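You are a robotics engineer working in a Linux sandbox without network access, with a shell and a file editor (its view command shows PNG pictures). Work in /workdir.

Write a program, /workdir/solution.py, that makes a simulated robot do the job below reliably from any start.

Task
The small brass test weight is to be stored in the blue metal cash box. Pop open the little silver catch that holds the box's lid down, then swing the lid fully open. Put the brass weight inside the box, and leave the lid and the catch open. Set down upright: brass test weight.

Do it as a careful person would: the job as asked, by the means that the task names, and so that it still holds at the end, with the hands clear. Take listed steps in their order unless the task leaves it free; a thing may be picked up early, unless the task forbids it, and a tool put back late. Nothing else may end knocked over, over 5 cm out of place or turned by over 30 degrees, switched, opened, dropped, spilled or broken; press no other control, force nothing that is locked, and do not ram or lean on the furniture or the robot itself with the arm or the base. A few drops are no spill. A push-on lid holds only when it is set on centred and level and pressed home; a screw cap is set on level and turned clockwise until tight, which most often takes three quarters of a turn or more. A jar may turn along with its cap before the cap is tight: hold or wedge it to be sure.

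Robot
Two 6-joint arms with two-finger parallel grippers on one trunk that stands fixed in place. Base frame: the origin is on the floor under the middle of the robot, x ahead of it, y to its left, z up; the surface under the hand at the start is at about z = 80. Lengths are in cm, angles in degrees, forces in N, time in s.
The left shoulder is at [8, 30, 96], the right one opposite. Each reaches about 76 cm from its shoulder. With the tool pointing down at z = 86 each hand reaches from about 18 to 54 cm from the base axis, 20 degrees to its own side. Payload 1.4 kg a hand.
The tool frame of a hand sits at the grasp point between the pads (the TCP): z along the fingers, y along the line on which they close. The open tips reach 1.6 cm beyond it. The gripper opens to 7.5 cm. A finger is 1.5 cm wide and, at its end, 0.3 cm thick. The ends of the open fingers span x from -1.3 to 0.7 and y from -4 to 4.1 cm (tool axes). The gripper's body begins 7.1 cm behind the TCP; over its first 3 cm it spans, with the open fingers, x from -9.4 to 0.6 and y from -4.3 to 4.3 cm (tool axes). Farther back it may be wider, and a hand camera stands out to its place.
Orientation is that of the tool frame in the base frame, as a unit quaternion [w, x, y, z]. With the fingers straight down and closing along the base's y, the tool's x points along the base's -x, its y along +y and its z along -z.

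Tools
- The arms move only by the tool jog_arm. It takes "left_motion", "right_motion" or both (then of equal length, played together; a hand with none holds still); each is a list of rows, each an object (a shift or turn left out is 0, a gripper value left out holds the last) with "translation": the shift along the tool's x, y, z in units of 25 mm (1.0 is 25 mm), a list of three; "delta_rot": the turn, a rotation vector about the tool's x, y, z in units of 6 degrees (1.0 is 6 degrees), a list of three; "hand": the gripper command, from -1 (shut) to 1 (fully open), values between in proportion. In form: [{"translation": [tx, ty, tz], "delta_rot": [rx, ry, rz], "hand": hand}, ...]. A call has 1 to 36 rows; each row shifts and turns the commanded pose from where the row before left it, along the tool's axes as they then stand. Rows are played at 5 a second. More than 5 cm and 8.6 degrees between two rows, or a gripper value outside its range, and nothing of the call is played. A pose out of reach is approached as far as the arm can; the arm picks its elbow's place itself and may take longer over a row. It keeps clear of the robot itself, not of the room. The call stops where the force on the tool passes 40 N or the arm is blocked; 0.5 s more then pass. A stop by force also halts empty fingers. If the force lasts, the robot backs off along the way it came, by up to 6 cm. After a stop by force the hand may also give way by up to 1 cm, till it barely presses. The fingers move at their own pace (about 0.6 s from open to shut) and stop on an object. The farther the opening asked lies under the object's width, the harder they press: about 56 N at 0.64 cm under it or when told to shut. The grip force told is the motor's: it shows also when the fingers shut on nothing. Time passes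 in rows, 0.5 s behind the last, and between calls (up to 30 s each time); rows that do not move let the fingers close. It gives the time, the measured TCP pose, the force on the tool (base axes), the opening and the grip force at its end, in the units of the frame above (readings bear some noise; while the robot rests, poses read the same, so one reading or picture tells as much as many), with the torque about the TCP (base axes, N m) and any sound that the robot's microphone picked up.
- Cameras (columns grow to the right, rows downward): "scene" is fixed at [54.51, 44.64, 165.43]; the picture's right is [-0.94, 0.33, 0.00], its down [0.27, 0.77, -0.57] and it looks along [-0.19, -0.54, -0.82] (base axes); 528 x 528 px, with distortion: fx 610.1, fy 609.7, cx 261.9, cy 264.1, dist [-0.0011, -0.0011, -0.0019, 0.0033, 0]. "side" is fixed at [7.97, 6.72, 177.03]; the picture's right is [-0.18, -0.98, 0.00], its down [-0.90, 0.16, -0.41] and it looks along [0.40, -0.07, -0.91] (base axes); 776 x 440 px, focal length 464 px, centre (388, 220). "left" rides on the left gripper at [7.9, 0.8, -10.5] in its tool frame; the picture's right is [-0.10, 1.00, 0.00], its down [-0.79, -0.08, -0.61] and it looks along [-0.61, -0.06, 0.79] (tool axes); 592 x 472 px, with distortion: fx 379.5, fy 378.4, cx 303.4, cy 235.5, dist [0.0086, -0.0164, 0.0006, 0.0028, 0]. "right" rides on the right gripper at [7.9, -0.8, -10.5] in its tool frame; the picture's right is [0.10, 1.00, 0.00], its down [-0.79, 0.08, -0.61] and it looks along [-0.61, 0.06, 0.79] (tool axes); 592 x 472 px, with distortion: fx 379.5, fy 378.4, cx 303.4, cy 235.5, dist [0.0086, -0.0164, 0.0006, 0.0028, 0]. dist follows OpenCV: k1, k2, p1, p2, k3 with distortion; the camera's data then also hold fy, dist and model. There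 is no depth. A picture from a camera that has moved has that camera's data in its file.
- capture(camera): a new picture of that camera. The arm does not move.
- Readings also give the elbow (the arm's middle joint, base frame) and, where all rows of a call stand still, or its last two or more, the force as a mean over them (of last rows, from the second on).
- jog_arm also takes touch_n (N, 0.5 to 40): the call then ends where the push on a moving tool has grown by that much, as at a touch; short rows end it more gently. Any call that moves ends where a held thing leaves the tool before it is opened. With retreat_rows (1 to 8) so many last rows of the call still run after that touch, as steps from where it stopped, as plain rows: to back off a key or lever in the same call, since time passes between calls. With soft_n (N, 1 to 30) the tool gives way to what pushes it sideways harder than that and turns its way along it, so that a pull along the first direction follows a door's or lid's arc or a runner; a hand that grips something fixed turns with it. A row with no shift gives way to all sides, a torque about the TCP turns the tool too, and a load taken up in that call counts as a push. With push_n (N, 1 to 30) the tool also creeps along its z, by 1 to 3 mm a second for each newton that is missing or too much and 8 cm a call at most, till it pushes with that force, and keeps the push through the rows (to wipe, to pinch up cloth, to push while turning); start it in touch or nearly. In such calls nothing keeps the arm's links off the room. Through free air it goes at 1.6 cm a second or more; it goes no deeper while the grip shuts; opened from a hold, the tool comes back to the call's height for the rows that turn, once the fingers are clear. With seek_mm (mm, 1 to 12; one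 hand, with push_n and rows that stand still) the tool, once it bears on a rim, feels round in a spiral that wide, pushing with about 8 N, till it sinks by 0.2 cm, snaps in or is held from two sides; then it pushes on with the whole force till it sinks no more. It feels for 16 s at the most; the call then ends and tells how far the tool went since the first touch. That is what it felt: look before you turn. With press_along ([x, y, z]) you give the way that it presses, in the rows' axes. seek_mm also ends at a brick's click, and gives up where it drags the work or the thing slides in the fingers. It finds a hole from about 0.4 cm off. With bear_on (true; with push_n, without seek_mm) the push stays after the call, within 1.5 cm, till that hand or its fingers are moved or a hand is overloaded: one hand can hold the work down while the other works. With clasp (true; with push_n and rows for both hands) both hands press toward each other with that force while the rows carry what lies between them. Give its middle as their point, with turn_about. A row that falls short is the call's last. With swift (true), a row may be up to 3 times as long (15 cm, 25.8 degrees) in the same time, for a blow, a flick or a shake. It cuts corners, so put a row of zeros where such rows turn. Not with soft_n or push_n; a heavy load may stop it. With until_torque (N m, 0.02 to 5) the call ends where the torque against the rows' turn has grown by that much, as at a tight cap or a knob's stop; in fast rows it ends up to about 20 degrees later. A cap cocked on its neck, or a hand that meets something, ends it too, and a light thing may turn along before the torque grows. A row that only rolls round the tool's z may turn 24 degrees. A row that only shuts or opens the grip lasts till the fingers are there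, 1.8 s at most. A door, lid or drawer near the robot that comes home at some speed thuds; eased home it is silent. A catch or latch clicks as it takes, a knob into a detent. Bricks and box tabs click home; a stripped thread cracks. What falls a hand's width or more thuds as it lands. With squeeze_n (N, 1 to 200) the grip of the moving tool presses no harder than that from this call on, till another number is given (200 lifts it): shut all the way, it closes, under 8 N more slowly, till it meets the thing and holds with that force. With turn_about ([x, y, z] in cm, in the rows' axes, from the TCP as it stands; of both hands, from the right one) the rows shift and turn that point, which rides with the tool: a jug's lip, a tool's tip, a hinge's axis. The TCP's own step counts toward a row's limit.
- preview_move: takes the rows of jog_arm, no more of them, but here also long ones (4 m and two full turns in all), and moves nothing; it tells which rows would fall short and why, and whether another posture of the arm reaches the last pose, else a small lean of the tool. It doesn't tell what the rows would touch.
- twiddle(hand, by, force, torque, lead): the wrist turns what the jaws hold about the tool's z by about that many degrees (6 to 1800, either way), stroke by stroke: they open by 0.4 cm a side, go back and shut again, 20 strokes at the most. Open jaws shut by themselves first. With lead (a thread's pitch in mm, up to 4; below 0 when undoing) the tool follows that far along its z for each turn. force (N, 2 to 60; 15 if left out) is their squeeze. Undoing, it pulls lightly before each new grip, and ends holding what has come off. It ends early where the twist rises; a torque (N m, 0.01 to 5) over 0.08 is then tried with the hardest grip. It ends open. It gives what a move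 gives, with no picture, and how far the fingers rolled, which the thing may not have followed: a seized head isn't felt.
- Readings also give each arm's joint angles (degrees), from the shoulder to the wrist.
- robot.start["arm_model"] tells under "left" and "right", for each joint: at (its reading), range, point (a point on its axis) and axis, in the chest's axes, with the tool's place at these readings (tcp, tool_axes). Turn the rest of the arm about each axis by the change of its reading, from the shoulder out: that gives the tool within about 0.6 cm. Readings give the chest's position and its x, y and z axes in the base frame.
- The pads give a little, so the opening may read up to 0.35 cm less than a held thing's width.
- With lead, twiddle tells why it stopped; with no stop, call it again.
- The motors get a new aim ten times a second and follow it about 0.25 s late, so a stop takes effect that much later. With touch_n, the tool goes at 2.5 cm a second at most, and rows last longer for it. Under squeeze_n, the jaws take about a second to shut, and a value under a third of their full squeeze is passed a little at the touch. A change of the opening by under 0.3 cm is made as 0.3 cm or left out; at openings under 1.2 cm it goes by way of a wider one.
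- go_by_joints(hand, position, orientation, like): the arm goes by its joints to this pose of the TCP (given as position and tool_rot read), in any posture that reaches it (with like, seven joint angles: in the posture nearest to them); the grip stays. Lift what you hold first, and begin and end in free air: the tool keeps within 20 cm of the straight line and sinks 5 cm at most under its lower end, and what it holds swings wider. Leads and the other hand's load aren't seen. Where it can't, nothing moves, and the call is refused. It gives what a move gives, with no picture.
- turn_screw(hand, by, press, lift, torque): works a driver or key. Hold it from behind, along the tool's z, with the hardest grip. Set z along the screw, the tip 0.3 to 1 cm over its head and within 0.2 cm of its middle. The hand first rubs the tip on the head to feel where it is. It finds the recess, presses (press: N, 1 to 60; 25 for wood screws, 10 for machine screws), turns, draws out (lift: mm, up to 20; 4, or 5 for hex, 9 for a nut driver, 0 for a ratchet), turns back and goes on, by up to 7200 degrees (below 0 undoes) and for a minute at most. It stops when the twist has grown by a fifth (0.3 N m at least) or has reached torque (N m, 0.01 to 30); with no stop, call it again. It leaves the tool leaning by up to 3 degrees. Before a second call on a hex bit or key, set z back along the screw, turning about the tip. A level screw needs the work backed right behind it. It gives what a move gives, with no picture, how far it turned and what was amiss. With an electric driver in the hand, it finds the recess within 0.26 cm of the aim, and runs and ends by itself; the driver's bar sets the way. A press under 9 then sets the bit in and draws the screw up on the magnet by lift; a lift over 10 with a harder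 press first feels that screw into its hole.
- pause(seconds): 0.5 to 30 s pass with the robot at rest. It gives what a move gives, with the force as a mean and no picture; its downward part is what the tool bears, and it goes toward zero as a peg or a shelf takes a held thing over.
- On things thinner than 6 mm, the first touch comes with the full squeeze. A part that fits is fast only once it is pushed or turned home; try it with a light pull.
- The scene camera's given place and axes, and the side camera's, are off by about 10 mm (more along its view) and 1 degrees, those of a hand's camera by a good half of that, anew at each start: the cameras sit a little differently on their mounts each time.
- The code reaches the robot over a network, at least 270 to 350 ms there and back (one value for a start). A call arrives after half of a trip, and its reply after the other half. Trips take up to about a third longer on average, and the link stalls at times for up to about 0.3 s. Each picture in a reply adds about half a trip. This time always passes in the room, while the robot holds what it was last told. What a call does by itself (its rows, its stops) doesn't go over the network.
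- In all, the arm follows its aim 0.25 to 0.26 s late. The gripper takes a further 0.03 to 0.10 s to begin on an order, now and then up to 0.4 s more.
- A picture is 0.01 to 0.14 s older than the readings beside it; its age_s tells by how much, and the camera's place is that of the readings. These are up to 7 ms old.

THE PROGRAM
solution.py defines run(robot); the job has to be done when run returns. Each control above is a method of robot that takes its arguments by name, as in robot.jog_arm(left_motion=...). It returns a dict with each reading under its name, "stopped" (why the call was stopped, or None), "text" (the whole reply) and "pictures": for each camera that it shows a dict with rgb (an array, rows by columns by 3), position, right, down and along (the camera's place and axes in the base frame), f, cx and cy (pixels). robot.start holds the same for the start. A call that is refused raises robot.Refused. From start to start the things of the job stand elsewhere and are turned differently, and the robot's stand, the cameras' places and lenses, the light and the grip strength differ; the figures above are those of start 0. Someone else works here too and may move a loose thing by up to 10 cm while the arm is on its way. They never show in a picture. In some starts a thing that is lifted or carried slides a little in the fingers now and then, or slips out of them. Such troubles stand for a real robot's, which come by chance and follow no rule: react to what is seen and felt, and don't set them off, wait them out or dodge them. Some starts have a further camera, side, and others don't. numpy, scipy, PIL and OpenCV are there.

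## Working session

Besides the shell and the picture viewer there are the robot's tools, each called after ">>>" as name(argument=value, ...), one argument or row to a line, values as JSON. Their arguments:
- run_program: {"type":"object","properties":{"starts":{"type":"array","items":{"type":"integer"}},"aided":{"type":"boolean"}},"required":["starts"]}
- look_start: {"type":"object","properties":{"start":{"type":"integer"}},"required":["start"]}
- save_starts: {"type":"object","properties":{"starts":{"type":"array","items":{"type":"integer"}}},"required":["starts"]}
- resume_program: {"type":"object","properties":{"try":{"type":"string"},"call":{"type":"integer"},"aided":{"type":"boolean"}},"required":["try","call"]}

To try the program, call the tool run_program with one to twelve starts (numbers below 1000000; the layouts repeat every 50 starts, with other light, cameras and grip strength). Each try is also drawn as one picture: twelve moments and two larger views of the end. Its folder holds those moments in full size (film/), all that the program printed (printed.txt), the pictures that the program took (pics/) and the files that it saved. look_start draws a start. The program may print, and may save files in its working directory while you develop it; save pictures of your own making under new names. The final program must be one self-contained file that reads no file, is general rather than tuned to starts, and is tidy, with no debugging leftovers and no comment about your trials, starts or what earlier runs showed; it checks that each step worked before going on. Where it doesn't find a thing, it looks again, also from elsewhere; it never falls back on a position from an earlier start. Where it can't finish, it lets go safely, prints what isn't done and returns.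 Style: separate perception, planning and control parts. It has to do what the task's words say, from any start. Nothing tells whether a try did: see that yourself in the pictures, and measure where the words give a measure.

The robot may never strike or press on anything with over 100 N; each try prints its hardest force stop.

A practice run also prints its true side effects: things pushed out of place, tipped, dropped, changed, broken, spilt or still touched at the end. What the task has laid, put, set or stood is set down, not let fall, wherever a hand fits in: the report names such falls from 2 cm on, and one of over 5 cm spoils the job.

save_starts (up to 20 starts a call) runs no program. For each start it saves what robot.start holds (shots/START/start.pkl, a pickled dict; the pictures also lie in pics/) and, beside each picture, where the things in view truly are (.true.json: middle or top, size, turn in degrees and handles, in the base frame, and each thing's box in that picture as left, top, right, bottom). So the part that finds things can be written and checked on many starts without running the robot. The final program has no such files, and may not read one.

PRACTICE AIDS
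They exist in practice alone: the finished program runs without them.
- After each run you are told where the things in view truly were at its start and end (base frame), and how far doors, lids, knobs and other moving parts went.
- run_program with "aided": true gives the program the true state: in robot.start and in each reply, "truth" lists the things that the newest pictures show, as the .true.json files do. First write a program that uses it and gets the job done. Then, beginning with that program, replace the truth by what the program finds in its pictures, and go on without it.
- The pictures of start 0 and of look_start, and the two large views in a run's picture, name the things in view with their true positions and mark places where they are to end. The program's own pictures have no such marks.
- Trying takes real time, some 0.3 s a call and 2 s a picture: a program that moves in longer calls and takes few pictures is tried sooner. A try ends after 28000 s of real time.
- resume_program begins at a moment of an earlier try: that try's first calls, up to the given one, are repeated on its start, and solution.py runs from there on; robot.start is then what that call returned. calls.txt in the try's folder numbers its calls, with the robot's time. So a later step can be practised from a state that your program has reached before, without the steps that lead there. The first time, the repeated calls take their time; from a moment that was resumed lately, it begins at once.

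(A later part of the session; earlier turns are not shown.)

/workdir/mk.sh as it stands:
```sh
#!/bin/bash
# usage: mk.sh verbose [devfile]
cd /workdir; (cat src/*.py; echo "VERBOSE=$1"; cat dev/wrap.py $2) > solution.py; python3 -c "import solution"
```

```bash
cd /workdir && cat dev/noside.py; key=$(head -3 dev/noside.py | tail -1); for d in runs/*; do grep -qF -- "$key" $d/solution.py 2>/dev/null && ! ls $d/pics/01*_side.png >/dev/null 2>&1 && echo "$d: $(tail -2 $d/log.txt | head -1 | cut -c1-140)"; done
```

```text
# dev only: hides the side camera; on some starts the fixed camera also misses the box at first
_run2=run
def run(robot):
    robot.start['pictures'].pop('side',None)
    _run2(robot)
_fb=Scene.find_box
def _fb2(self,views):
    p=DEV['truth']['float box']['centre']
    if self.edge is None and len(views)==1 and any(norm(np.array(p[:2])-q)<0.3 for q in ((58.0,-9.3),(57.5,-16.1),(58.5,-12.7),(58.7,-8.1))): return False
    return _fb(self,views[:-1] if len(views)>2 and self.edge is None else views)
Scene.find_box=_fb2
runs/004_start0: 
runs/005_start0: 
runs/006_start0: 
runs/007_start14: 
runs/007_start3: 
runs/007_start34: 
runs/008_start3: 
runs/009_start3: 
runs/010_start14: 
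runs/010_start20: 
runs/011_start12: #143 see_box ok s0.82 c0.37 d0.55 ch[-0.12 -0.51  0.28 -0.62  0.11 -0.1 ] box[55.59 -6.41 82.58] lid105.0
runs/011_start14: 
runs/011_start3: 
runs/011_start4: #158 see_box ok s0.57 c0.61 d0.67 ch[-0.55 -1.64  0.   -0.04  0.14 -0.57] box[63.1   4.89 11.23] lid105.0
runs/012_start29: #198 play l tip[ 47.16 -34.77  21.99] lag[-0.22 -0.21  0.18] w7.5 T[c80.0 l105.0 b54.6,-10.8,152 w48.0,-6.9,83.3/0]
runs/012_start3: 
runs/013_start0: #228 PRINT The weight stands in the open box. T[c80.0 l105.0 b47.3,-3.5,-87.0 w47.0,-1.7,83.3/0]
runs/013_start14: #131 PRINT The weight stands in the open box. T[c79.1 l105.0 b53.8,-8.3,-165.0 w51.1,-7.9,83.3/0]
runs/013_start16: #226 PRINT The weight stands in the open box. T[c80.0 l105.0 b55.7,-8.5,35.0 w63.5,-3.6,83.3/0]
runs/013_start18: #140 PRINT The weight stands in the open box. T[c80.0 l105.0 b46.6,8.1,-170.0 w43.3,7.5,83.3/0]
runs/013_start4: #315 PRINT the catch is not fully open; the lid is not fully open; the weight is not set down in the box T[c80.0 l105.0 b59.2,13.2,-19.0 w54
runs/013_start9: #183 PRINT The weight stands in the open box. T[c80.0 l105.0 b51.5,-13.5,110.0 w54.4,-21.2,83.3/0]
runs/014_start2: #145 PRINT The weight stands in the open box. T[c80.0 l105.0 b43.5,-10.2,-110.0 w42.8,-9.0,83.3/0]
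runs/014_start26: #155 PRINT The weight stands in the open box. T[c80.0 l105.0 b58.7,-15.3,6.0 w57.6,-16.2,83.3/0]
runs/014_start4: #151 PRINT The weight stands in the open box. T[c80.0 l105.0 b63.4,2.7,11.0 w60.1,1.3,83.3/0]
runs/014_start7: #154 PRINT The weight stands in the open box. T[c80.0 l105.0 b52.3,-16.4,-37.0 w53.6,-15.6,83.3/0]
runs/015_start1: #149 PRINT The weight stands in the open box. T[c80.0 l105.0 b54.1,-2.7,-28.0 w49.8,-0.2,83.3/0]
runs/015_start10: #323 PRINT the box is out of place T[c80.0 l105.0 b52.1,-16.7,77.0 w50.4,-23.1,83.3/0]
runs/015_start11: #137 PRINT The weight stands in the open box. T[c80.0 l105.0 b58.9,-8.7,-157.0 w55.0,-9.7,83.3/0]
runs/015_start12: #322 PRINT The weight stands in the open box. T[c80.0 l105.0 b50.5,-4.7,58.0 w49.4,-7.4,83.3/0]
runs/015_start13: #145 PRINT The weight stands in the open box. T[c80.0 l105.0 b47.1,4.7,18.0 w43.4,3.8,83.3/0]
runs/015_start15: #147 PRINT The weight stands in the open box. T[c80.0 l105.0 b52.3,-8.0,-63.0 w50.6,-4.4,83.3/0]
runs/015_start17: #146 PRINT The weight stands in the open box. T[c80.0 l105.0 b59.8,-12.8,-126.0 w58.8,-17.5,83.3/0]
runs/015_start19: #154 PRINT The weight stands in the open box. T[c79.6 l105.0 b56.5,-10.5,151.0 w61.7,-13.9,83.3/0]
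runs/015_start3: #186 PRINT The weight stands in the open box. T[c80.0 l105.0 b47.3,-2.6,-88.0 w44.5,-3.2,83.3/0]
runs/015_start5: #127 PRINT The weight stands in the open box. T[c80.0 l105.0 b61.0,-3.6,162.0 w57.5,-3.1,83.3/0]
runs/015_start6: #145 PRINT The weight stands in the open box. T[c80.0 l105.0 b62.2,0.6,-47.0 w58.1,5.2,83.3/0]
runs/015_start8: #133 PRINT The weight stands in the open box. T[c80.0 l105.0 b54.0,-19.7,57.0 w52.4,-22.1,83.3/0]
runs/016_start10: #305 PRINT The weight stands in the open box. T[c80.0 l105.0 b56.0,-18.3,83.0 w55.3,-17.6,83.3/0]
runs/016_start22: #195 PRINT The weight stands in the open box. T[c80.0 l105.0 b62.9,-11.8,172.0 w58.4,-11.7,83.3/0]
runs/016_start24: #191 PRINT The weight stands in the open box. T[c79.3 l96.4 b60.3,-11.6,157.0 w54.6,-10.7,83.3/0]
runs/016_start25: #208 PRINT The weight stands in the open box. T[c80.0 l105.0 b54.2,-16.9,63.0 w52.8,-19.4,83.3/0]
runs/016_start29: #238 PRINT The weight stands in the open box. T[c80.0 l105.0 b56.1,-13.9,94.0 w56.3,-14.7,83.3/0]
runs/016_start31: #222 PRINT The weight stands in the open box. T[c80.0 l105.0 b52.5,-11.0,72.0 w55.5,-4.3,83.3/0]
runs/016_start33: #221 PRINT The weight stands in the open box. T[c78.3 l105.0 b55.4,-7.8,115.0 w53.6,-4.2,83.3/0]
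runs/016_start36: #348 PRINT The weight stands in the open box. T[c80.0 l105.0 b60.6,0.4,43.0 w56.5,-3.9,83.3/0]
runs/017_start24: 
runs/018_start24: 
runs/019_start24: 
runs/020_start24: 
runs/021_start24: 
runs/022_start24: 
runs/023_start24: 
runs/024_start20: #150 PRINT The weight stands in the open box. T[c80.0 l105.0 b46.4,-2.0,-100.0 w43.1,-1.6,83.3/0]
runs/024_start21: #150 PRINT The weight stands in the open box. T[c79.8 l105.0 b56.0,-9.7,153.0 w51.2,-8.2,83.3/0]
runs/024_start23: #175 PRINT The weight stands in the open box. T[c79.5 l105.0 b47.6,-16.6,163.0 w55.1,-18.5,83.3/0]
runs/024_start24: #153 PRINT The weight stands in the open box. T[c80.0 l105.0 b60.4,-11.4,157.0 w57.3,-10.2,83.3/0]
runs/024_start27: #239 PRINT The weight stands in the open box. T[c80.0 l105.0 b50.0,-20.0,118.0 w50.6,-21.7,83.3/0]
runs/024_start28: #152 PRINT The weight stands in the open box. T[c80.0 l105.0 b43.9,-11.5,-68.0 w44.0,-12.3,83.3/0]
runs/024_start30: 
runs/024_start32: #235 PRINT The weight stands in the open box. T[c80.0 l105.0 b54.9,-5.0,7.0 w49.5,-5.8,83.3/0]
runs/024_start34: #232 PRINT The weight stands in the open box. T[c80.0 l105.0 b48.6,-7.1,27.0 w47.5,-10.3,83.3/0]
runs/024_start35: #157 PRINT The weight stands in the open box. T[c80.0 l105.0 b54.0,-12.7,-132.0 w55.0,-10.7,83.3/0]
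runs/024_start37: #162 PRINT The weight stands in the open box. T[c80.0 l105.0 b50.5,4.7,-60.0 w53.8,-1.7,83.3/0]
runs/024_start86: #329 PRINT The weight stands in the open box. T[c80.0 l105.0 b61.0,0.4,45.0 w57.0,-3.9,83.3/0]
runs/025_start30: #314 PRINT The weight stands in the open box. T[c74.8 l105.0 b48.8,-22.8,134.0 w49.9,-24.9,83.3/0]
runs/025_start52: #187 PRINT The weight stands in the open box. T[c80.0 l105.0 b43.0,-11.6,-104.0 w40.9,-8.6,83.3/0]
runs/025_start57: #553 PRINT the weight is not set down in the box T[c80.0 l105.0 b52.1,-16.6,-37.0 w34.5,0.4,1.9/90]
runs/025_start70: #154 PRINT The weight stands in the open box. T[c79.7 l105.0 b46.9,-1.8,-102.0 w44.5,-8.3,83.3/0]
runs/025_start71: #168 PRINT The weight stands in the open box. T[c80.0 l105.0 b55.8,-9.5,153.0 w55.7,-10.0,83.3/0]
runs/025_start73: #192 PRINT The weight stands in the open box. T[c80.0 l105.0 b47.7,-17.0,163.0 w42.9,-15.4,83.3/0]
runs/025_start78: #206 PRINT The weight stands in the open box. T[c80.0 l105.0 b44.9,-8.1,-80.0 w45.7,-12.7,83.3/0]
runs/025_start85: #256 PRINT The weight stands in the open box. T[c80.0 l105.0 b54.5,-13.0,-133.0 w51.1,-12.1,83.3/0]
runs/026_start51: #199 PRINT The weight stands in the open box. T[c80.0 l105.0 b55.5,-2.3,-18.0 w51.9,-1.6,83.3/0]
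runs/026_start55: #199 PRINT The weight stands in the open box. T[c80.0 l105.0 b61.0,-1.8,169.0 w57.2,-2.1,83.3/0]
runs/026_start58: #242 PRINT The weight stands in the open box. T[c80.0 l105.0 b54.1,-21.7,50.0 w58.2,-17.8,83.3/0]
runs/026_start61: #232 PRINT The weight stands in the open box. T[c80.0 l105.0 b59.8,-9.2,-159.0 w67.5,-6.4,83.3/0]
runs/026_start63: #218 PRINT The weight stands in the open box. T[c80.0 l105.0 b46.0,5.2,19.0 w42.6,2.7,83.3/0]
runs/026_start67: #196 PRINT The weight stands in the open box. T[c80.0 l105.0 b60.5,-11.1,-121.0 w55.4,-12.2,83.3/0]
runs/026_start69: #538 PRINT the weight is not set down in the box T[c80.0 l105.0 b63.9,-11.8,159.0 w44.0,22.3,83.0/0]
runs/026_start75: #319 PRINT the weight is not set down in the box T[c76.8 l105.0 b57.7,-15.2,68.0 w43.6,22.1,83.0/0]
runs/027_start53: #146 PRINT The weight stands in the open box. T[c80.0 l105.0 b46.7,-2.8,-86.0 w44.1,-3.3,83.3/0]
runs/027_start55: #198 PRINT The weight stands in the open box. T[c79.9 l105.0 b61.0,-4.3,162.0 w57.7,-3.6,83.3/0]
runs/027_start61: #165 PRINT The weight stands in the open box. T[c80.0 l105.0 b58.9,-8.6,-157.0 w54.9,-10.1,83.3/0]
runs/027_start63: #190 PRINT The weight stands in the open box. T[c80.0 l105.0 b44.7,4.3,10.0 w41.9,3.5,83.3/0]
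runs/027_start67: #160 PRINT The weight stands in the open box. T[c80.0 l105.0 b58.2,-13.7,-121.0 w58.2,-14.1,83.3/0]
runs/027_start68: #153 PRINT The weight stands in the open box. T[c80.0 l105.0 b46.7,8.4,-170.0 w46.9,10.2,83.3/0]
runs/027_start69: #308 PRINT The weight stands in the open box. T[c80.0 l105.0 b56.5,-10.4,150.0 w49.2,-6.4,83.3/0]
runs/027_start75: #207 PRINT The weight stands in the open box. T[c80.0 l105.0 b54.9,-17.0,63.0 w53.9,-19.4,83.3/0]
runs/028_start109: #192 PRINT The weight stands in the open box. T[c80.0 l105.0 b51.1,-13.0,109.0 w49.1,-6.4,83.3/0]
runs/028_start112: #408 PRINT the weight is not set down in the box T[c80.0 l105.0 b51.8,-6.2,64.0 w42.9,4.1,1.9/90]
runs/028_start113: #271 PRINT the weight is not set down in the box T[c80.0 l105.0 b44.7,4.6,10.0 w39.3,8.9,82.2/90]
runs/028_start114: #156 PRINT The weight stands in the open box. T[c80.0 l105.0 b54.0,-8.2,-167.0 w51.2,-7.5,83.3/0]
runs/028_start120: #243 PRINT The weight stands in the open box. T[c80.0 l105.0 b47.8,-14.2,-80.0 w44.8,-15.0,83.3/0]
runs/028_start121: #169 PRINT The weight stands in the open box. T[c80.0 l105.0 b56.0,-9.9,152.0 w51.0,-8.0,83.3/0]
runs/028_start131: #350 PRINT The weight stands in the open box. T[c80.0 l105.0 b52.6,-11.1,72.0 w54.3,-12.2,83.3/0]
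runs/028_start55: #170 PRINT The weight stands in the open box. T[c79.9 l105.0 b61.3,-4.2,162.0 w56.0,-2.1,83.3/0]
runs/029_start55: #136 PRINT The weight stands in the open box. T[c80.0 l105.0 b60.5,-3.7,162.0 w55.4,-2.3,83.3/0]tail: cannot open 'runs/004_start0/log.txt' for reading: No such file or directory
tail: cannot open 'runs/005_start0/log.txt' for reading: No such file or directory
tail: cannot open 'runs/006_start0/log.txt' for reading: No such file or directory
tail: cannot open 'runs/007_start14/log.txt' for reading: No such file or directory
tail: cannot open 'runs/007_start3/log.txt' for reading: No such file or directory
tail: cannot open 'runs/007_start34/log.txt' for reading: No such file or directory
tail: cannot open 'runs/008_start3/log.txt' for reading: No such file or directory
tail: cannot open 'runs/009_start3/log.txt' for reading: No such file or directory
tail: cannot open 'runs/010_start14/log.txt' for reading: No such file or directory
tail: cannot open 'runs/010_start20/log.txt' for reading: No such file or directory
tail: cannot open 'runs/012_start3/log.txt' for reading: No such file or directory
tail: cannot open 'runs/017_start24/log.txt' for reading: No such file or directory
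tail: cannot open 'runs/018_start24/log.txt' for reading: No such file or directory
tail: cannot open 'runs/019_start24/log.txt' for reading: No such file or directory
tail: cannot open 'runs/020_start24/log.txt' for reading: No such file or directory
tail: cannot open 'runs/021_start24/log.txt' for reading: No such file or directory
tail: cannot open 'runs/022_start24/log.txt' for reading: No such file or directory
tail: cannot open 'runs/023_start24/log.txt' for reading: No such file or directory
tail: cannot open 'runs/024_start30/log.txt' for reading: No such file or directory
```

```bash
cd /workdir && cp solution.py final_034.py && sed -n 1,5p dev/noside.py > dev/noside2.py && ./mk.sh 2 dev/noside2.py && tail -5 solution.py
```

```text
# dev only: hides the side camera; on some starts the fixed camera also misses the box at first
_run2=run
def run(robot):
    robot.start['pictures'].pop('side',None)
    _run2(robot)
```

>>> run_program(
  starts=[88,89,92,94,96,99],
  aided=true,
)

```text
start 88: the program ran to its end; ended at 249 s after 137 calls; force stops 0; side effects: none; picture: runs/035_start88/film.png
truly, at the start (base frame, cm): float box catch middle [51.1, 13.0, 85.5], turned to 0.0 degrees (shut 0.0, open 80.0); float box lid middle [52.5, 4.4, 87.9], turned to -0.0 degrees (shut 0.0, open 105.0); brass test weight middle [43.3, 20.6, 83.0], turned 124.0 degrees; float box middle [52.7, 4.2, 83.7], turned -168.0 degrees; print key middle [71.5, 43.0, 85.8], slid to -0.0 (shut 0.0, open 0.4); scale power switch middle [73.8, 35.8, 85.8], turned to -9.0 degrees (shut 9.0, open -9.0); label printer middle [74.6, 27.1, 83.6], turned -90.0 degrees; onion key middle [71.5, 49.4, 85.8], slid to -0.0 (shut 0.0, open 0.4); tare key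 middle [75.9, 44.0, 85.8], slid to -0.0 (shut 0.0, open 0.4); label roll lid middle [79.5, 27.1, 87.6], turned to -0.0 degrees (shut 0.0, open 105.0); lime key middle [71.5, 54.0, 85.8], slid to -0.0 (shut 0.0, open 0.4); chilli key middle [75.9, 49.4, 85.8], slid to -0.0 (shut 0.0, open 0.4)
truly, at the end (base frame, cm): float box catch middle [51.5, 12.8, 84.7], turned to 80.0 degrees (shut 0.0, open 80.0); float box lid middle [54.7, -6.2, 95.8], turned to 105.0 degrees (shut 0.0, open 105.0); brass test weight middle [49.4, 5.7, 83.3], turned 26.0 degrees; float box top [52.7, 3.8, 80.3], turned -168.0 degrees
truly, parts that move: float box catch turns from 0 (shut) to 80 (open) degrees: 0 at the start, 0 to 80 on the way, 80 at the end; float box lid turns from 0 (shut) to 105 (open) degrees: -0 at the start, -0 to 105 on the way, 105 at the end; print key slides from 0 (shut) to 4 (open) mm: -0 at the start, -0 to -0 on the way, -0 at the end; scale power switch turns from 9 (shut) to -9 (open) degrees: -9 at the start, -9 to -9 on the way, -9 at the end; onion key slides from 0 (shut) to 4 (open) mm: -0 at the start, -0 to -0 on the way, -0 at the end; tare key slides from 0 (shut) to 4 (open) mm: -0 at the start, -0 to -0 on the way, -0 at the end; label roll lid turns from 0 (shut) to 105 (open) degrees: -0 at the start, -0 to -0 on the way, -0 at the end; lime key slides from 0 (shut) to 4 (open) mm: -0 at the start, -0 to -0 on the way, -0 at the end

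start 89: the program ran to its end; ended at 449 s after 219 calls; force stops 0; side effects: none; picture: runs/035_start89/film.png
truly, at the start (base frame, cm): float box catch middle [61.2, -14.6, 85.5], turned to 0.0 degrees (shut 0.0, open 80.0); float box lid middle [52.6, -16.2, 87.9], turned to -0.0 degrees (shut 0.0, open 105.0); brass test weight middle [57.1, 26.2, 83.0], turned 40.0 degrees; float box middle [52.4, -16.5, 83.7], turned 104.0 degrees; print key middle [76.5, 33.0, 85.8], slid to -0.0 (shut 0.0, open 0.4); onion key middle [76.5, 39.4, 85.8], slid to -0.0 (shut 0.0, open 0.4); scale power switch middle [78.8, 25.8, 85.8], turned to -9.0 degrees (shut 9.0, open -9.0); avocado key middle [76.5, 48.6, 85.8], slid to -0.0 (shut 0.0, open 0.4); tare key middle [80.9, 34.0, 85.8], slid to -0.0 (shut 0.0, open 0.4); label printer middle [79.6, 17.1, 83.6], turned -90.0 degrees; chilli key middle [80.9, 39.4, 85.8], slid to -0.0 (shut 0.0, open 0.4)
truly, at the end (base frame, cm): float box catch middle [58.9, -16.0, 84.7], turned to 80.0 degrees (shut 0.0, open 80.0); float box lid middle [39.9, -18.4, 95.8], turned to 105.0 degrees (shut 0.0, open 105.0); brass test weight middle [49.8, -18.7, 83.3], turned -179.0 degrees; float box middle [49.9, -16.9, 83.7], turned 100.0 degrees
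truly, parts that move: float box catch turns from 0 (shut) to 80 (open) degrees: 0 at the start, 0 to 80 on the way, 80 at the end; float box lid turns from 0 (shut) to 105 (open) degrees: -0 at the start, -0 to 105 on the way, 105 at the end; print key slides from 0 (shut) to 4 (open) mm: -0 at the start, -0 to -0 on the way, -0 at the end; onion key slides from 0 (shut) to 4 (open) mm: -0 at the start, -0 to -0 on the way, -0 at the end; scale power switch turns from 9 (shut) to -9 (open) degrees: -9 at the start, -9 to -9 on the way, -9 at the end; avocado key slides from 0 (shut) to 4 (open) mm: -0 at the start, -0 to -0 on the way, -0 at the end; tare key slides from 0 (shut) to 4 (open) mm: -0 at the start, -0 to -0 on the way, -0 at the end; chilli key slides from 0 (shut) to 4 (open) mm: -0 at the start, -0 to -0 on the way, -0 at the end

start 92: the program ran to its end; ended at 303 s after 163 calls; force stops 0; side effects: none; picture: runs/035_start92/film.png
truly, at the start (base frame, cm): float box catch middle [58.6, -20.9, 85.5], turned to 0.0 degrees (shut 0.0, open 80.0); float box lid middle [52.5, -14.6, 87.9], turned to -0.0 degrees (shut 0.0, open 105.0); brass test weight middle [46.5, 19.3, 83.0], turned -165.0 degrees; float box middle [52.2, -14.6, 83.7], turned 47.0 degrees; avocado key middle [71.5, 48.6, 85.8], slid to -0.0 (shut 0.0, open 0.4); label printer middle [74.6, 17.1, 83.6], turned -90.0 degrees; label roll lid middle [79.5, 17.1, 87.6], turned to -0.0 degrees (shut 0.0, open 105.0)
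truly, at the end (base frame, cm): float box catch middle [58.3, -21.2, 84.7], turned to 80.0 degrees (shut 0.0, open 80.0); float box lid middle [44.9, -7.5, 95.8], turned to 105.0 degrees (shut 0.0, open 105.0); brass test weight middle [58.9, -8.5, 83.3], turned 168.0 degrees; float box top [52.2, -14.6, 80.3], turned 47.0 degrees; float box middle [52.2, -14.6, 83.7], turned 47.0 degrees
truly, parts that move: float box catch turns from 0 (shut) to 80 (open) degrees: 0 at the start, 0 to 80 on the way, 80 at the end; float box lid turns from 0 (shut) to 105 (open) degrees: -0 at the start, -0 to 105 on the way, 105 at the end; avocado key slides from 0 (shut) to 4 (open) mm: -0 at the start, -0 to -0 on the way, -0 at the end; label roll lid turns from 0 (shut) to 105 (open) degrees: -0 at the start, -0 to -0 on the way, -0 at the end; scale power switch turns from 9 (shut) to -9 (open) degrees: -9 at the start, -9 to -9 on the way, -9 at the end; dial scale needle turns from -45 (shut) to 390 (open) degrees: 0.2 at the start, 0.2 to 0.2 on the way, 0.2 at the end; zero key slides from 0 (shut) to 4 (open) mm: -0 at the start, -0 to -0 on the way, -0 at the end; double zero key slides from 0 (shut) to 4 (open) mm: -0 at the start, -0 to -0 on the way, -0 at the end

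start 94: the program ran to its end; ended at 281 s after 160 calls; force stops 0; side effects: none; picture: runs/035_start94/film.png
truly, at the start (base frame, cm): float box catch middle [61.1, 10.4, 85.5], turned to 0.0 degrees (shut 0.0, open 80.0); float box lid middle [57.3, 2.5, 87.9], turned to -0.0 degrees (shut 0.0, open 105.0); brass test weight middle [41.4, 35.3, 83.0], turned -142.0 degrees; float box middle [57.4, 2.2, 83.7], turned 157.0 degrees; print key middle [71.5, 43.0, 85.8], slid to -0.0 (shut 0.0, open 0.4); scale power switch middle [73.8, 35.8, 85.8], turned to -9.0 degrees (shut 9.0, open -9.0); label printer middle [74.6, 27.1, 83.6], turned -90.0 degrees; onion key middle [71.5, 49.4, 85.8], slid to -0.0 (shut 0.0, open 0.4); tare key middle [75.9, 44.0, 85.8], slid to -0.0 (shut 0.0, open 0.4); lime key middle [71.5, 54.0, 85.8], slid to -0.0 (shut 0.0, open 0.4); label roll lid middle [79.5, 27.1, 87.6], turned to -0.0 degrees (shut 0.0, open 105.0); chilli key middle [75.9, 49.4, 85.8], slid to -0.0 (shut 0.0, open 0.4); avocado key middle [71.5, 58.6, 85.8], slid to -0.0 (shut 0.0, open 0.4); cucumber key middle [75.9, 54.0, 85.8], slid to -0.0 (shut 0.0, open 0.4)
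truly, at the end (base frame, cm): float box catch middle [60.6, 10.0, 84.7], turned to 80.0 degrees (shut 0.0, open 80.0); float box lid middle [53.2, -7.7, 95.8], turned to 105.0 degrees (shut 0.0, open 105.0); brass test weight middle [52.6, 2.5, 83.3], turned -90.0 degrees; float box top [56.8, 1.8, 80.3], turned 160.0 degrees
truly, parts that move: float box catch turns from 0 (shut) to 80 (open) degrees: 0 at the start, 0 to 80 on the way, 80 at the end; float box lid turns from 0 (shut) to 105 (open) degrees: -0 at the start, -0 to 105 on the way, 105 at the end; print key slides from 0 (shut) to 4 (open) mm: -0 at the start, -0 to -0 on the way, -0 at the end; scale power switch turns from 9 (shut) to -9 (open) degrees: -9 at the start, -9 to -9 on the way, -9 at the end; onion key slides from 0 (shut) to 4 (open) mm: -0 at the start, -0 to -0 on the way, -0 at the end; tare key slides from 0 (shut) to 4 (open) mm: -0 at the start, -0 to -0 on the way, -0 at the end; lime key slides from 0 (shut) to 4 (open) mm: -0 at the start, -0 to -0 on the way, -0 at the end; label roll lid turns from 0 (shut) to 105 (open) degrees: -0 at the start, -0 to -0 on the way, -0 at the end

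start 96: the program ran to its end; ended at 315 s after 155 calls; force stops 0; side effects: none; picture: runs/035_start96/film.png
truly, at the start (base frame, cm): float box catch middle [68.5, 1.3, 85.5], turned to 0.0 degrees (shut 0.0, open 80.0); float box lid middle [62.9, -5.4, 87.9], turned to -0.0 degrees (shut 0.0, open 105.0); brass test weight middle [58.4, 20.0, 83.0], turned 37.0 degrees; float box middle [62.9, -5.7, 83.7], turned 143.0 degrees
truly, at the end (base frame, cm): float box catch middle [64.1, 1.7, 84.7], turned to 80.0 degrees (shut 0.0, open 80.0); float box lid middle [57.4, -16.3, 95.8], turned to 105.0 degrees (shut 0.0, open 105.0); brass test weight middle [56.2, -6.3, 83.3], turned 59.0 degrees; float box top [60.7, -6.7, 80.3], turned 162.0 degrees
truly, parts that move: float box catch turns from 0 (shut) to 80 (open) degrees: 0 at the start, 0 to 80 on the way, 80 at the end; float box lid turns from 0 (shut) to 105 (open) degrees: -0 at the start, -0 to 105 on the way, 105 at the end; label roll lid turns from 0 (shut) to 105 (open) degrees: -0 at the start, -0 to -0 on the way, -0 at the end; dial scale needle turns from -45 (shut) to 390 (open) degrees: 0.2 at the start, 0.2 to 0.2 on the way, 0.2 at the end; onion key slides from 0 (shut) to 4 (open) mm: -0 at the start, -0 to -0 on the way, -0 at the end

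start 99: the program ran to its end; ended at 267 s after 141 calls; force stops 0; side effects: none; picture: runs/035_start99/film.png
truly, at the start (base frame, cm): float box catch middle [51.4, 9.0, 85.5], turned to 0.0 degrees (shut 0.0, open 80.0); float box lid middle [51.7, 0.2, 87.9], turned to -0.0 degrees (shut 0.0, open 105.0); brass test weight middle [44.3, 23.9, 83.0], turned 92.0 degrees; print key middle [66.5, 38.0, 85.8], slid to -0.0 (shut 0.0, open 0.4); scale power switch middle [68.8, 30.8, 85.8], turned to -9.0 degrees (shut 9.0, open -9.0); onion key middle [66.5, 44.4, 85.8], slid to -0.0 (shut 0.0, open 0.4); label printer middle [69.6, 22.1, 83.6], turned -90.0 degrees; float box middle [51.9, 0.0, 83.7], turned -175.0 degrees; label roll lid middle [74.5, 22.1, 87.6], turned to -0.0 degrees (shut 0.0, open 105.0); price scale middle [79.8, 42.0, 96.7], turned -90.0 degrees; bruised tomato middle [75.5, 4.8, 83.0], turned -90.0 degrees
truly, at the end (base frame, cm): float box catch middle [52.2, 8.3, 84.7], turned to 80.0 degrees (shut 0.0, open 80.0); float box lid middle [52.6, -10.9, 95.8], turned to 105.0 degrees (shut 0.0, open 105.0); brass test weight middle [48.5, 1.5, 83.3], turned -68.0 degrees; float box top [52.1, -0.7, 80.3], turned -176.0 degrees; onion key middle [66.5, 44.4, 85.8], slid to -0.0 (shut 0.0, open 0.4); print key middle [66.5, 38.0, 85.8], slid to -0.0 (shut 0.0, open 0.4)
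truly, parts that move: float box catch turns from 0 (shut) to 80 (open) degrees: 0 at the start, 0 to 80 on the way, 80 at the end; float box lid turns from 0 (shut) to 105 (open) degrees: -0 at the start, -0 to 105 on the way, 105 at the end; print key slides from 0 (shut) to 4 (open) mm: -0 at the start, -0 to -0 on the way, -0 at the end; scale power switch turns from 9 (shut) to -9 (open) degrees: -9 at the start, -9 to -9 on the way, -9 at the end; onion key slides from 0 (shut) to 4 (open) mm: -0 at the start, -0 to -0 on the way, -0 at the end; label roll lid turns from 0 (shut) to 105 (open) degrees: -0 at the start, -0 to -0 on the way, -0 at the end; tare key slides from 0 (shut) to 4 (open) mm: -0 at the start, -0 to -0 on the way, -0 at the end; chilli key slides from 0 (shut) to 4 (open) mm: -0 at the start, -0 to -0 on the way, -0 at the end
```

```bash
cd /workdir && cp final_034.py solution.py && md5sum solution.py; for s in 88 89 92 94 96 99; do echo "== $s side pics: $(ls runs/035_start$s/pics/*_side.png | wc -l)"; grep "PRINT\|heard\|Traceback" runs/035_start$s/log.txt | cut -c1-200; done
```

```text
c62940965dc204b8939f812092cb1fc7  solution.py
== 88 side pics: 1
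#137 PRINT The weight stands in the open box. T[c80.0 l105.0 b52.7,3.8,-168.0 w49.4,5.7,83.3/0]
== 89 side pics: 1
#219 PRINT The weight stands in the open box. T[c80.0 l105.0 b49.9,-16.9,100.0 w49.8,-18.7,83.3/0]
== 92 side pics: 1
#72 PRINT A step failed: the fingers have missed their hold on the box. T[c80.0 l-0.0 b52.1,-14.6,47.0 w46.5,19.3,83.0/0]
#163 PRINT The weight stands in the open box. T[c80.0 l105.0 b52.2,-14.6,47.0 w58.9,-8.5,83.3/0]
== 94 side pics: 1
#160 PRINT The weight stands in the open box. T[c80.0 l105.0 b56.8,1.8,160.0 w52.6,2.5,83.3/0]
== 96 side pics: 1
#155 PRINT The weight stands in the open box. T[c80.0 l105.0 b60.7,-6.7,162.0 w56.2,-6.3,83.3/0]
== 99 side pics: 1
#141 PRINT The weight stands in the open box. T[c80.0 l105.0 b52.1,-0.7,-176.0 w48.5,1.5,83.3/0]
```

>>> run_program(
  starts=[290],
)

```text
start 290: the program ran to its end; ended at 263 s after 141 calls; force stops 0; side effects: none; picture: runs/036_start290/film.png
truly, at the start (base frame, cm): float box catch middle [45.6, -4.5, 85.5], turned to 0.0 degrees (shut 0.0, open 80.0); float box lid middle [51.9, -10.6, 87.9], turned to -0.0 degrees (shut 0.0, open 105.0); brass test weight middle [45.3, 31.8, 83.0], turned -176.0 degrees; float box middle [52.2, -10.6, 83.7], turned -131.0 degrees; print key middle [71.5, 43.0, 85.8], slid to -0.0 (shut 0.0, open 0.4); scale power switch middle [73.8, 35.8, 85.8], turned to -9.0 degrees (shut 9.0, open -9.0); label printer middle [74.6, 27.1, 83.6], turned -90.0 degrees; onion key middle [71.5, 49.4, 85.8], slid to -0.0 (shut 0.0, open 0.4); tare key middle [75.9, 44.0, 85.8], slid to -0.0 (shut 0.0, open 0.4); lime key middle [71.5, 54.0, 85.8], slid to -0.0 (shut 0.0, open 0.4); label roll lid middle [79.5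, 27.1, 87.6], turned to -0.0 degrees (shut 0.0, open 105.0); chilli key middle [75.9, 49.4, 85.8], slid to -0.0 (shut 0.0, open 0.4); avocado key middle [71.5, 58.6, 85.8], slid to -0.0 (shut 0.0, open 0.4); cucumber key middle [75.9, 54.0, 85.8], slid to -0.0 (shut 0.0, open 0.4)
truly, at the end (base frame, cm): float box catch middle [46.8, -4.3, 84.7], turned to 80.0 degrees (shut 0.0, open 80.0); float box lid middle [60.4, -17.8, 95.8], turned to 105.0 degrees (shut 0.0, open 105.0); brass test weight middle [51.2, -11.3, 83.3], turned -179.0 degrees; float box top [53.0, -10.8, 80.3], turned -132.0 degrees; float box middle [53.0, -10.8, 83.7], turned -132.0 degrees
truly, parts that move: float box catch turns from 0 (shut) to 80 (open) degrees: 0 at the start, 0 to 80 on the way, 80 at the end; float box lid turns from 0 (shut) to 105 (open) degrees: -0 at the start, -0 to 105 on the way, 105 at the end; print key slides from 0 (shut) to 4 (open) mm: -0 at the start, -0 to -0 on the way, -0 at the end; scale power switch turns from 9 (shut) to -9 (open) degrees: -9 at the start, -9 to -9 on the way, -9 at the end; onion key slides from 0 (shut) to 4 (open) mm: -0 at the start, -0 to -0 on the way, -0 at the end; tare key slides from 0 (shut) to 4 (open) mm: -0 at the start, -0 to -0 on the way, -0 at the end; lime key slides from 0 (shut) to 4 (open) mm: -0 at the start, -0 to -0 on the way, -0 at the end; label roll lid turns from 0 (shut) to 105 (open) degrees: -0 at the start, -0 to -0 on the way, -0 at the end
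The weight stands in the open box.
```

```bash
cd /workdir && md5sum solution.py runs/034_start38/solution.py runs/036_start290/solution.py
```

```text
c62940965dc204b8939f812092cb1fc7  solution.py
c62940965dc204b8939f812092cb1fc7  runs/034_start38/solution.py
c62940965dc204b8939f812092cb1fc7  runs/036_start290/solution.py
```

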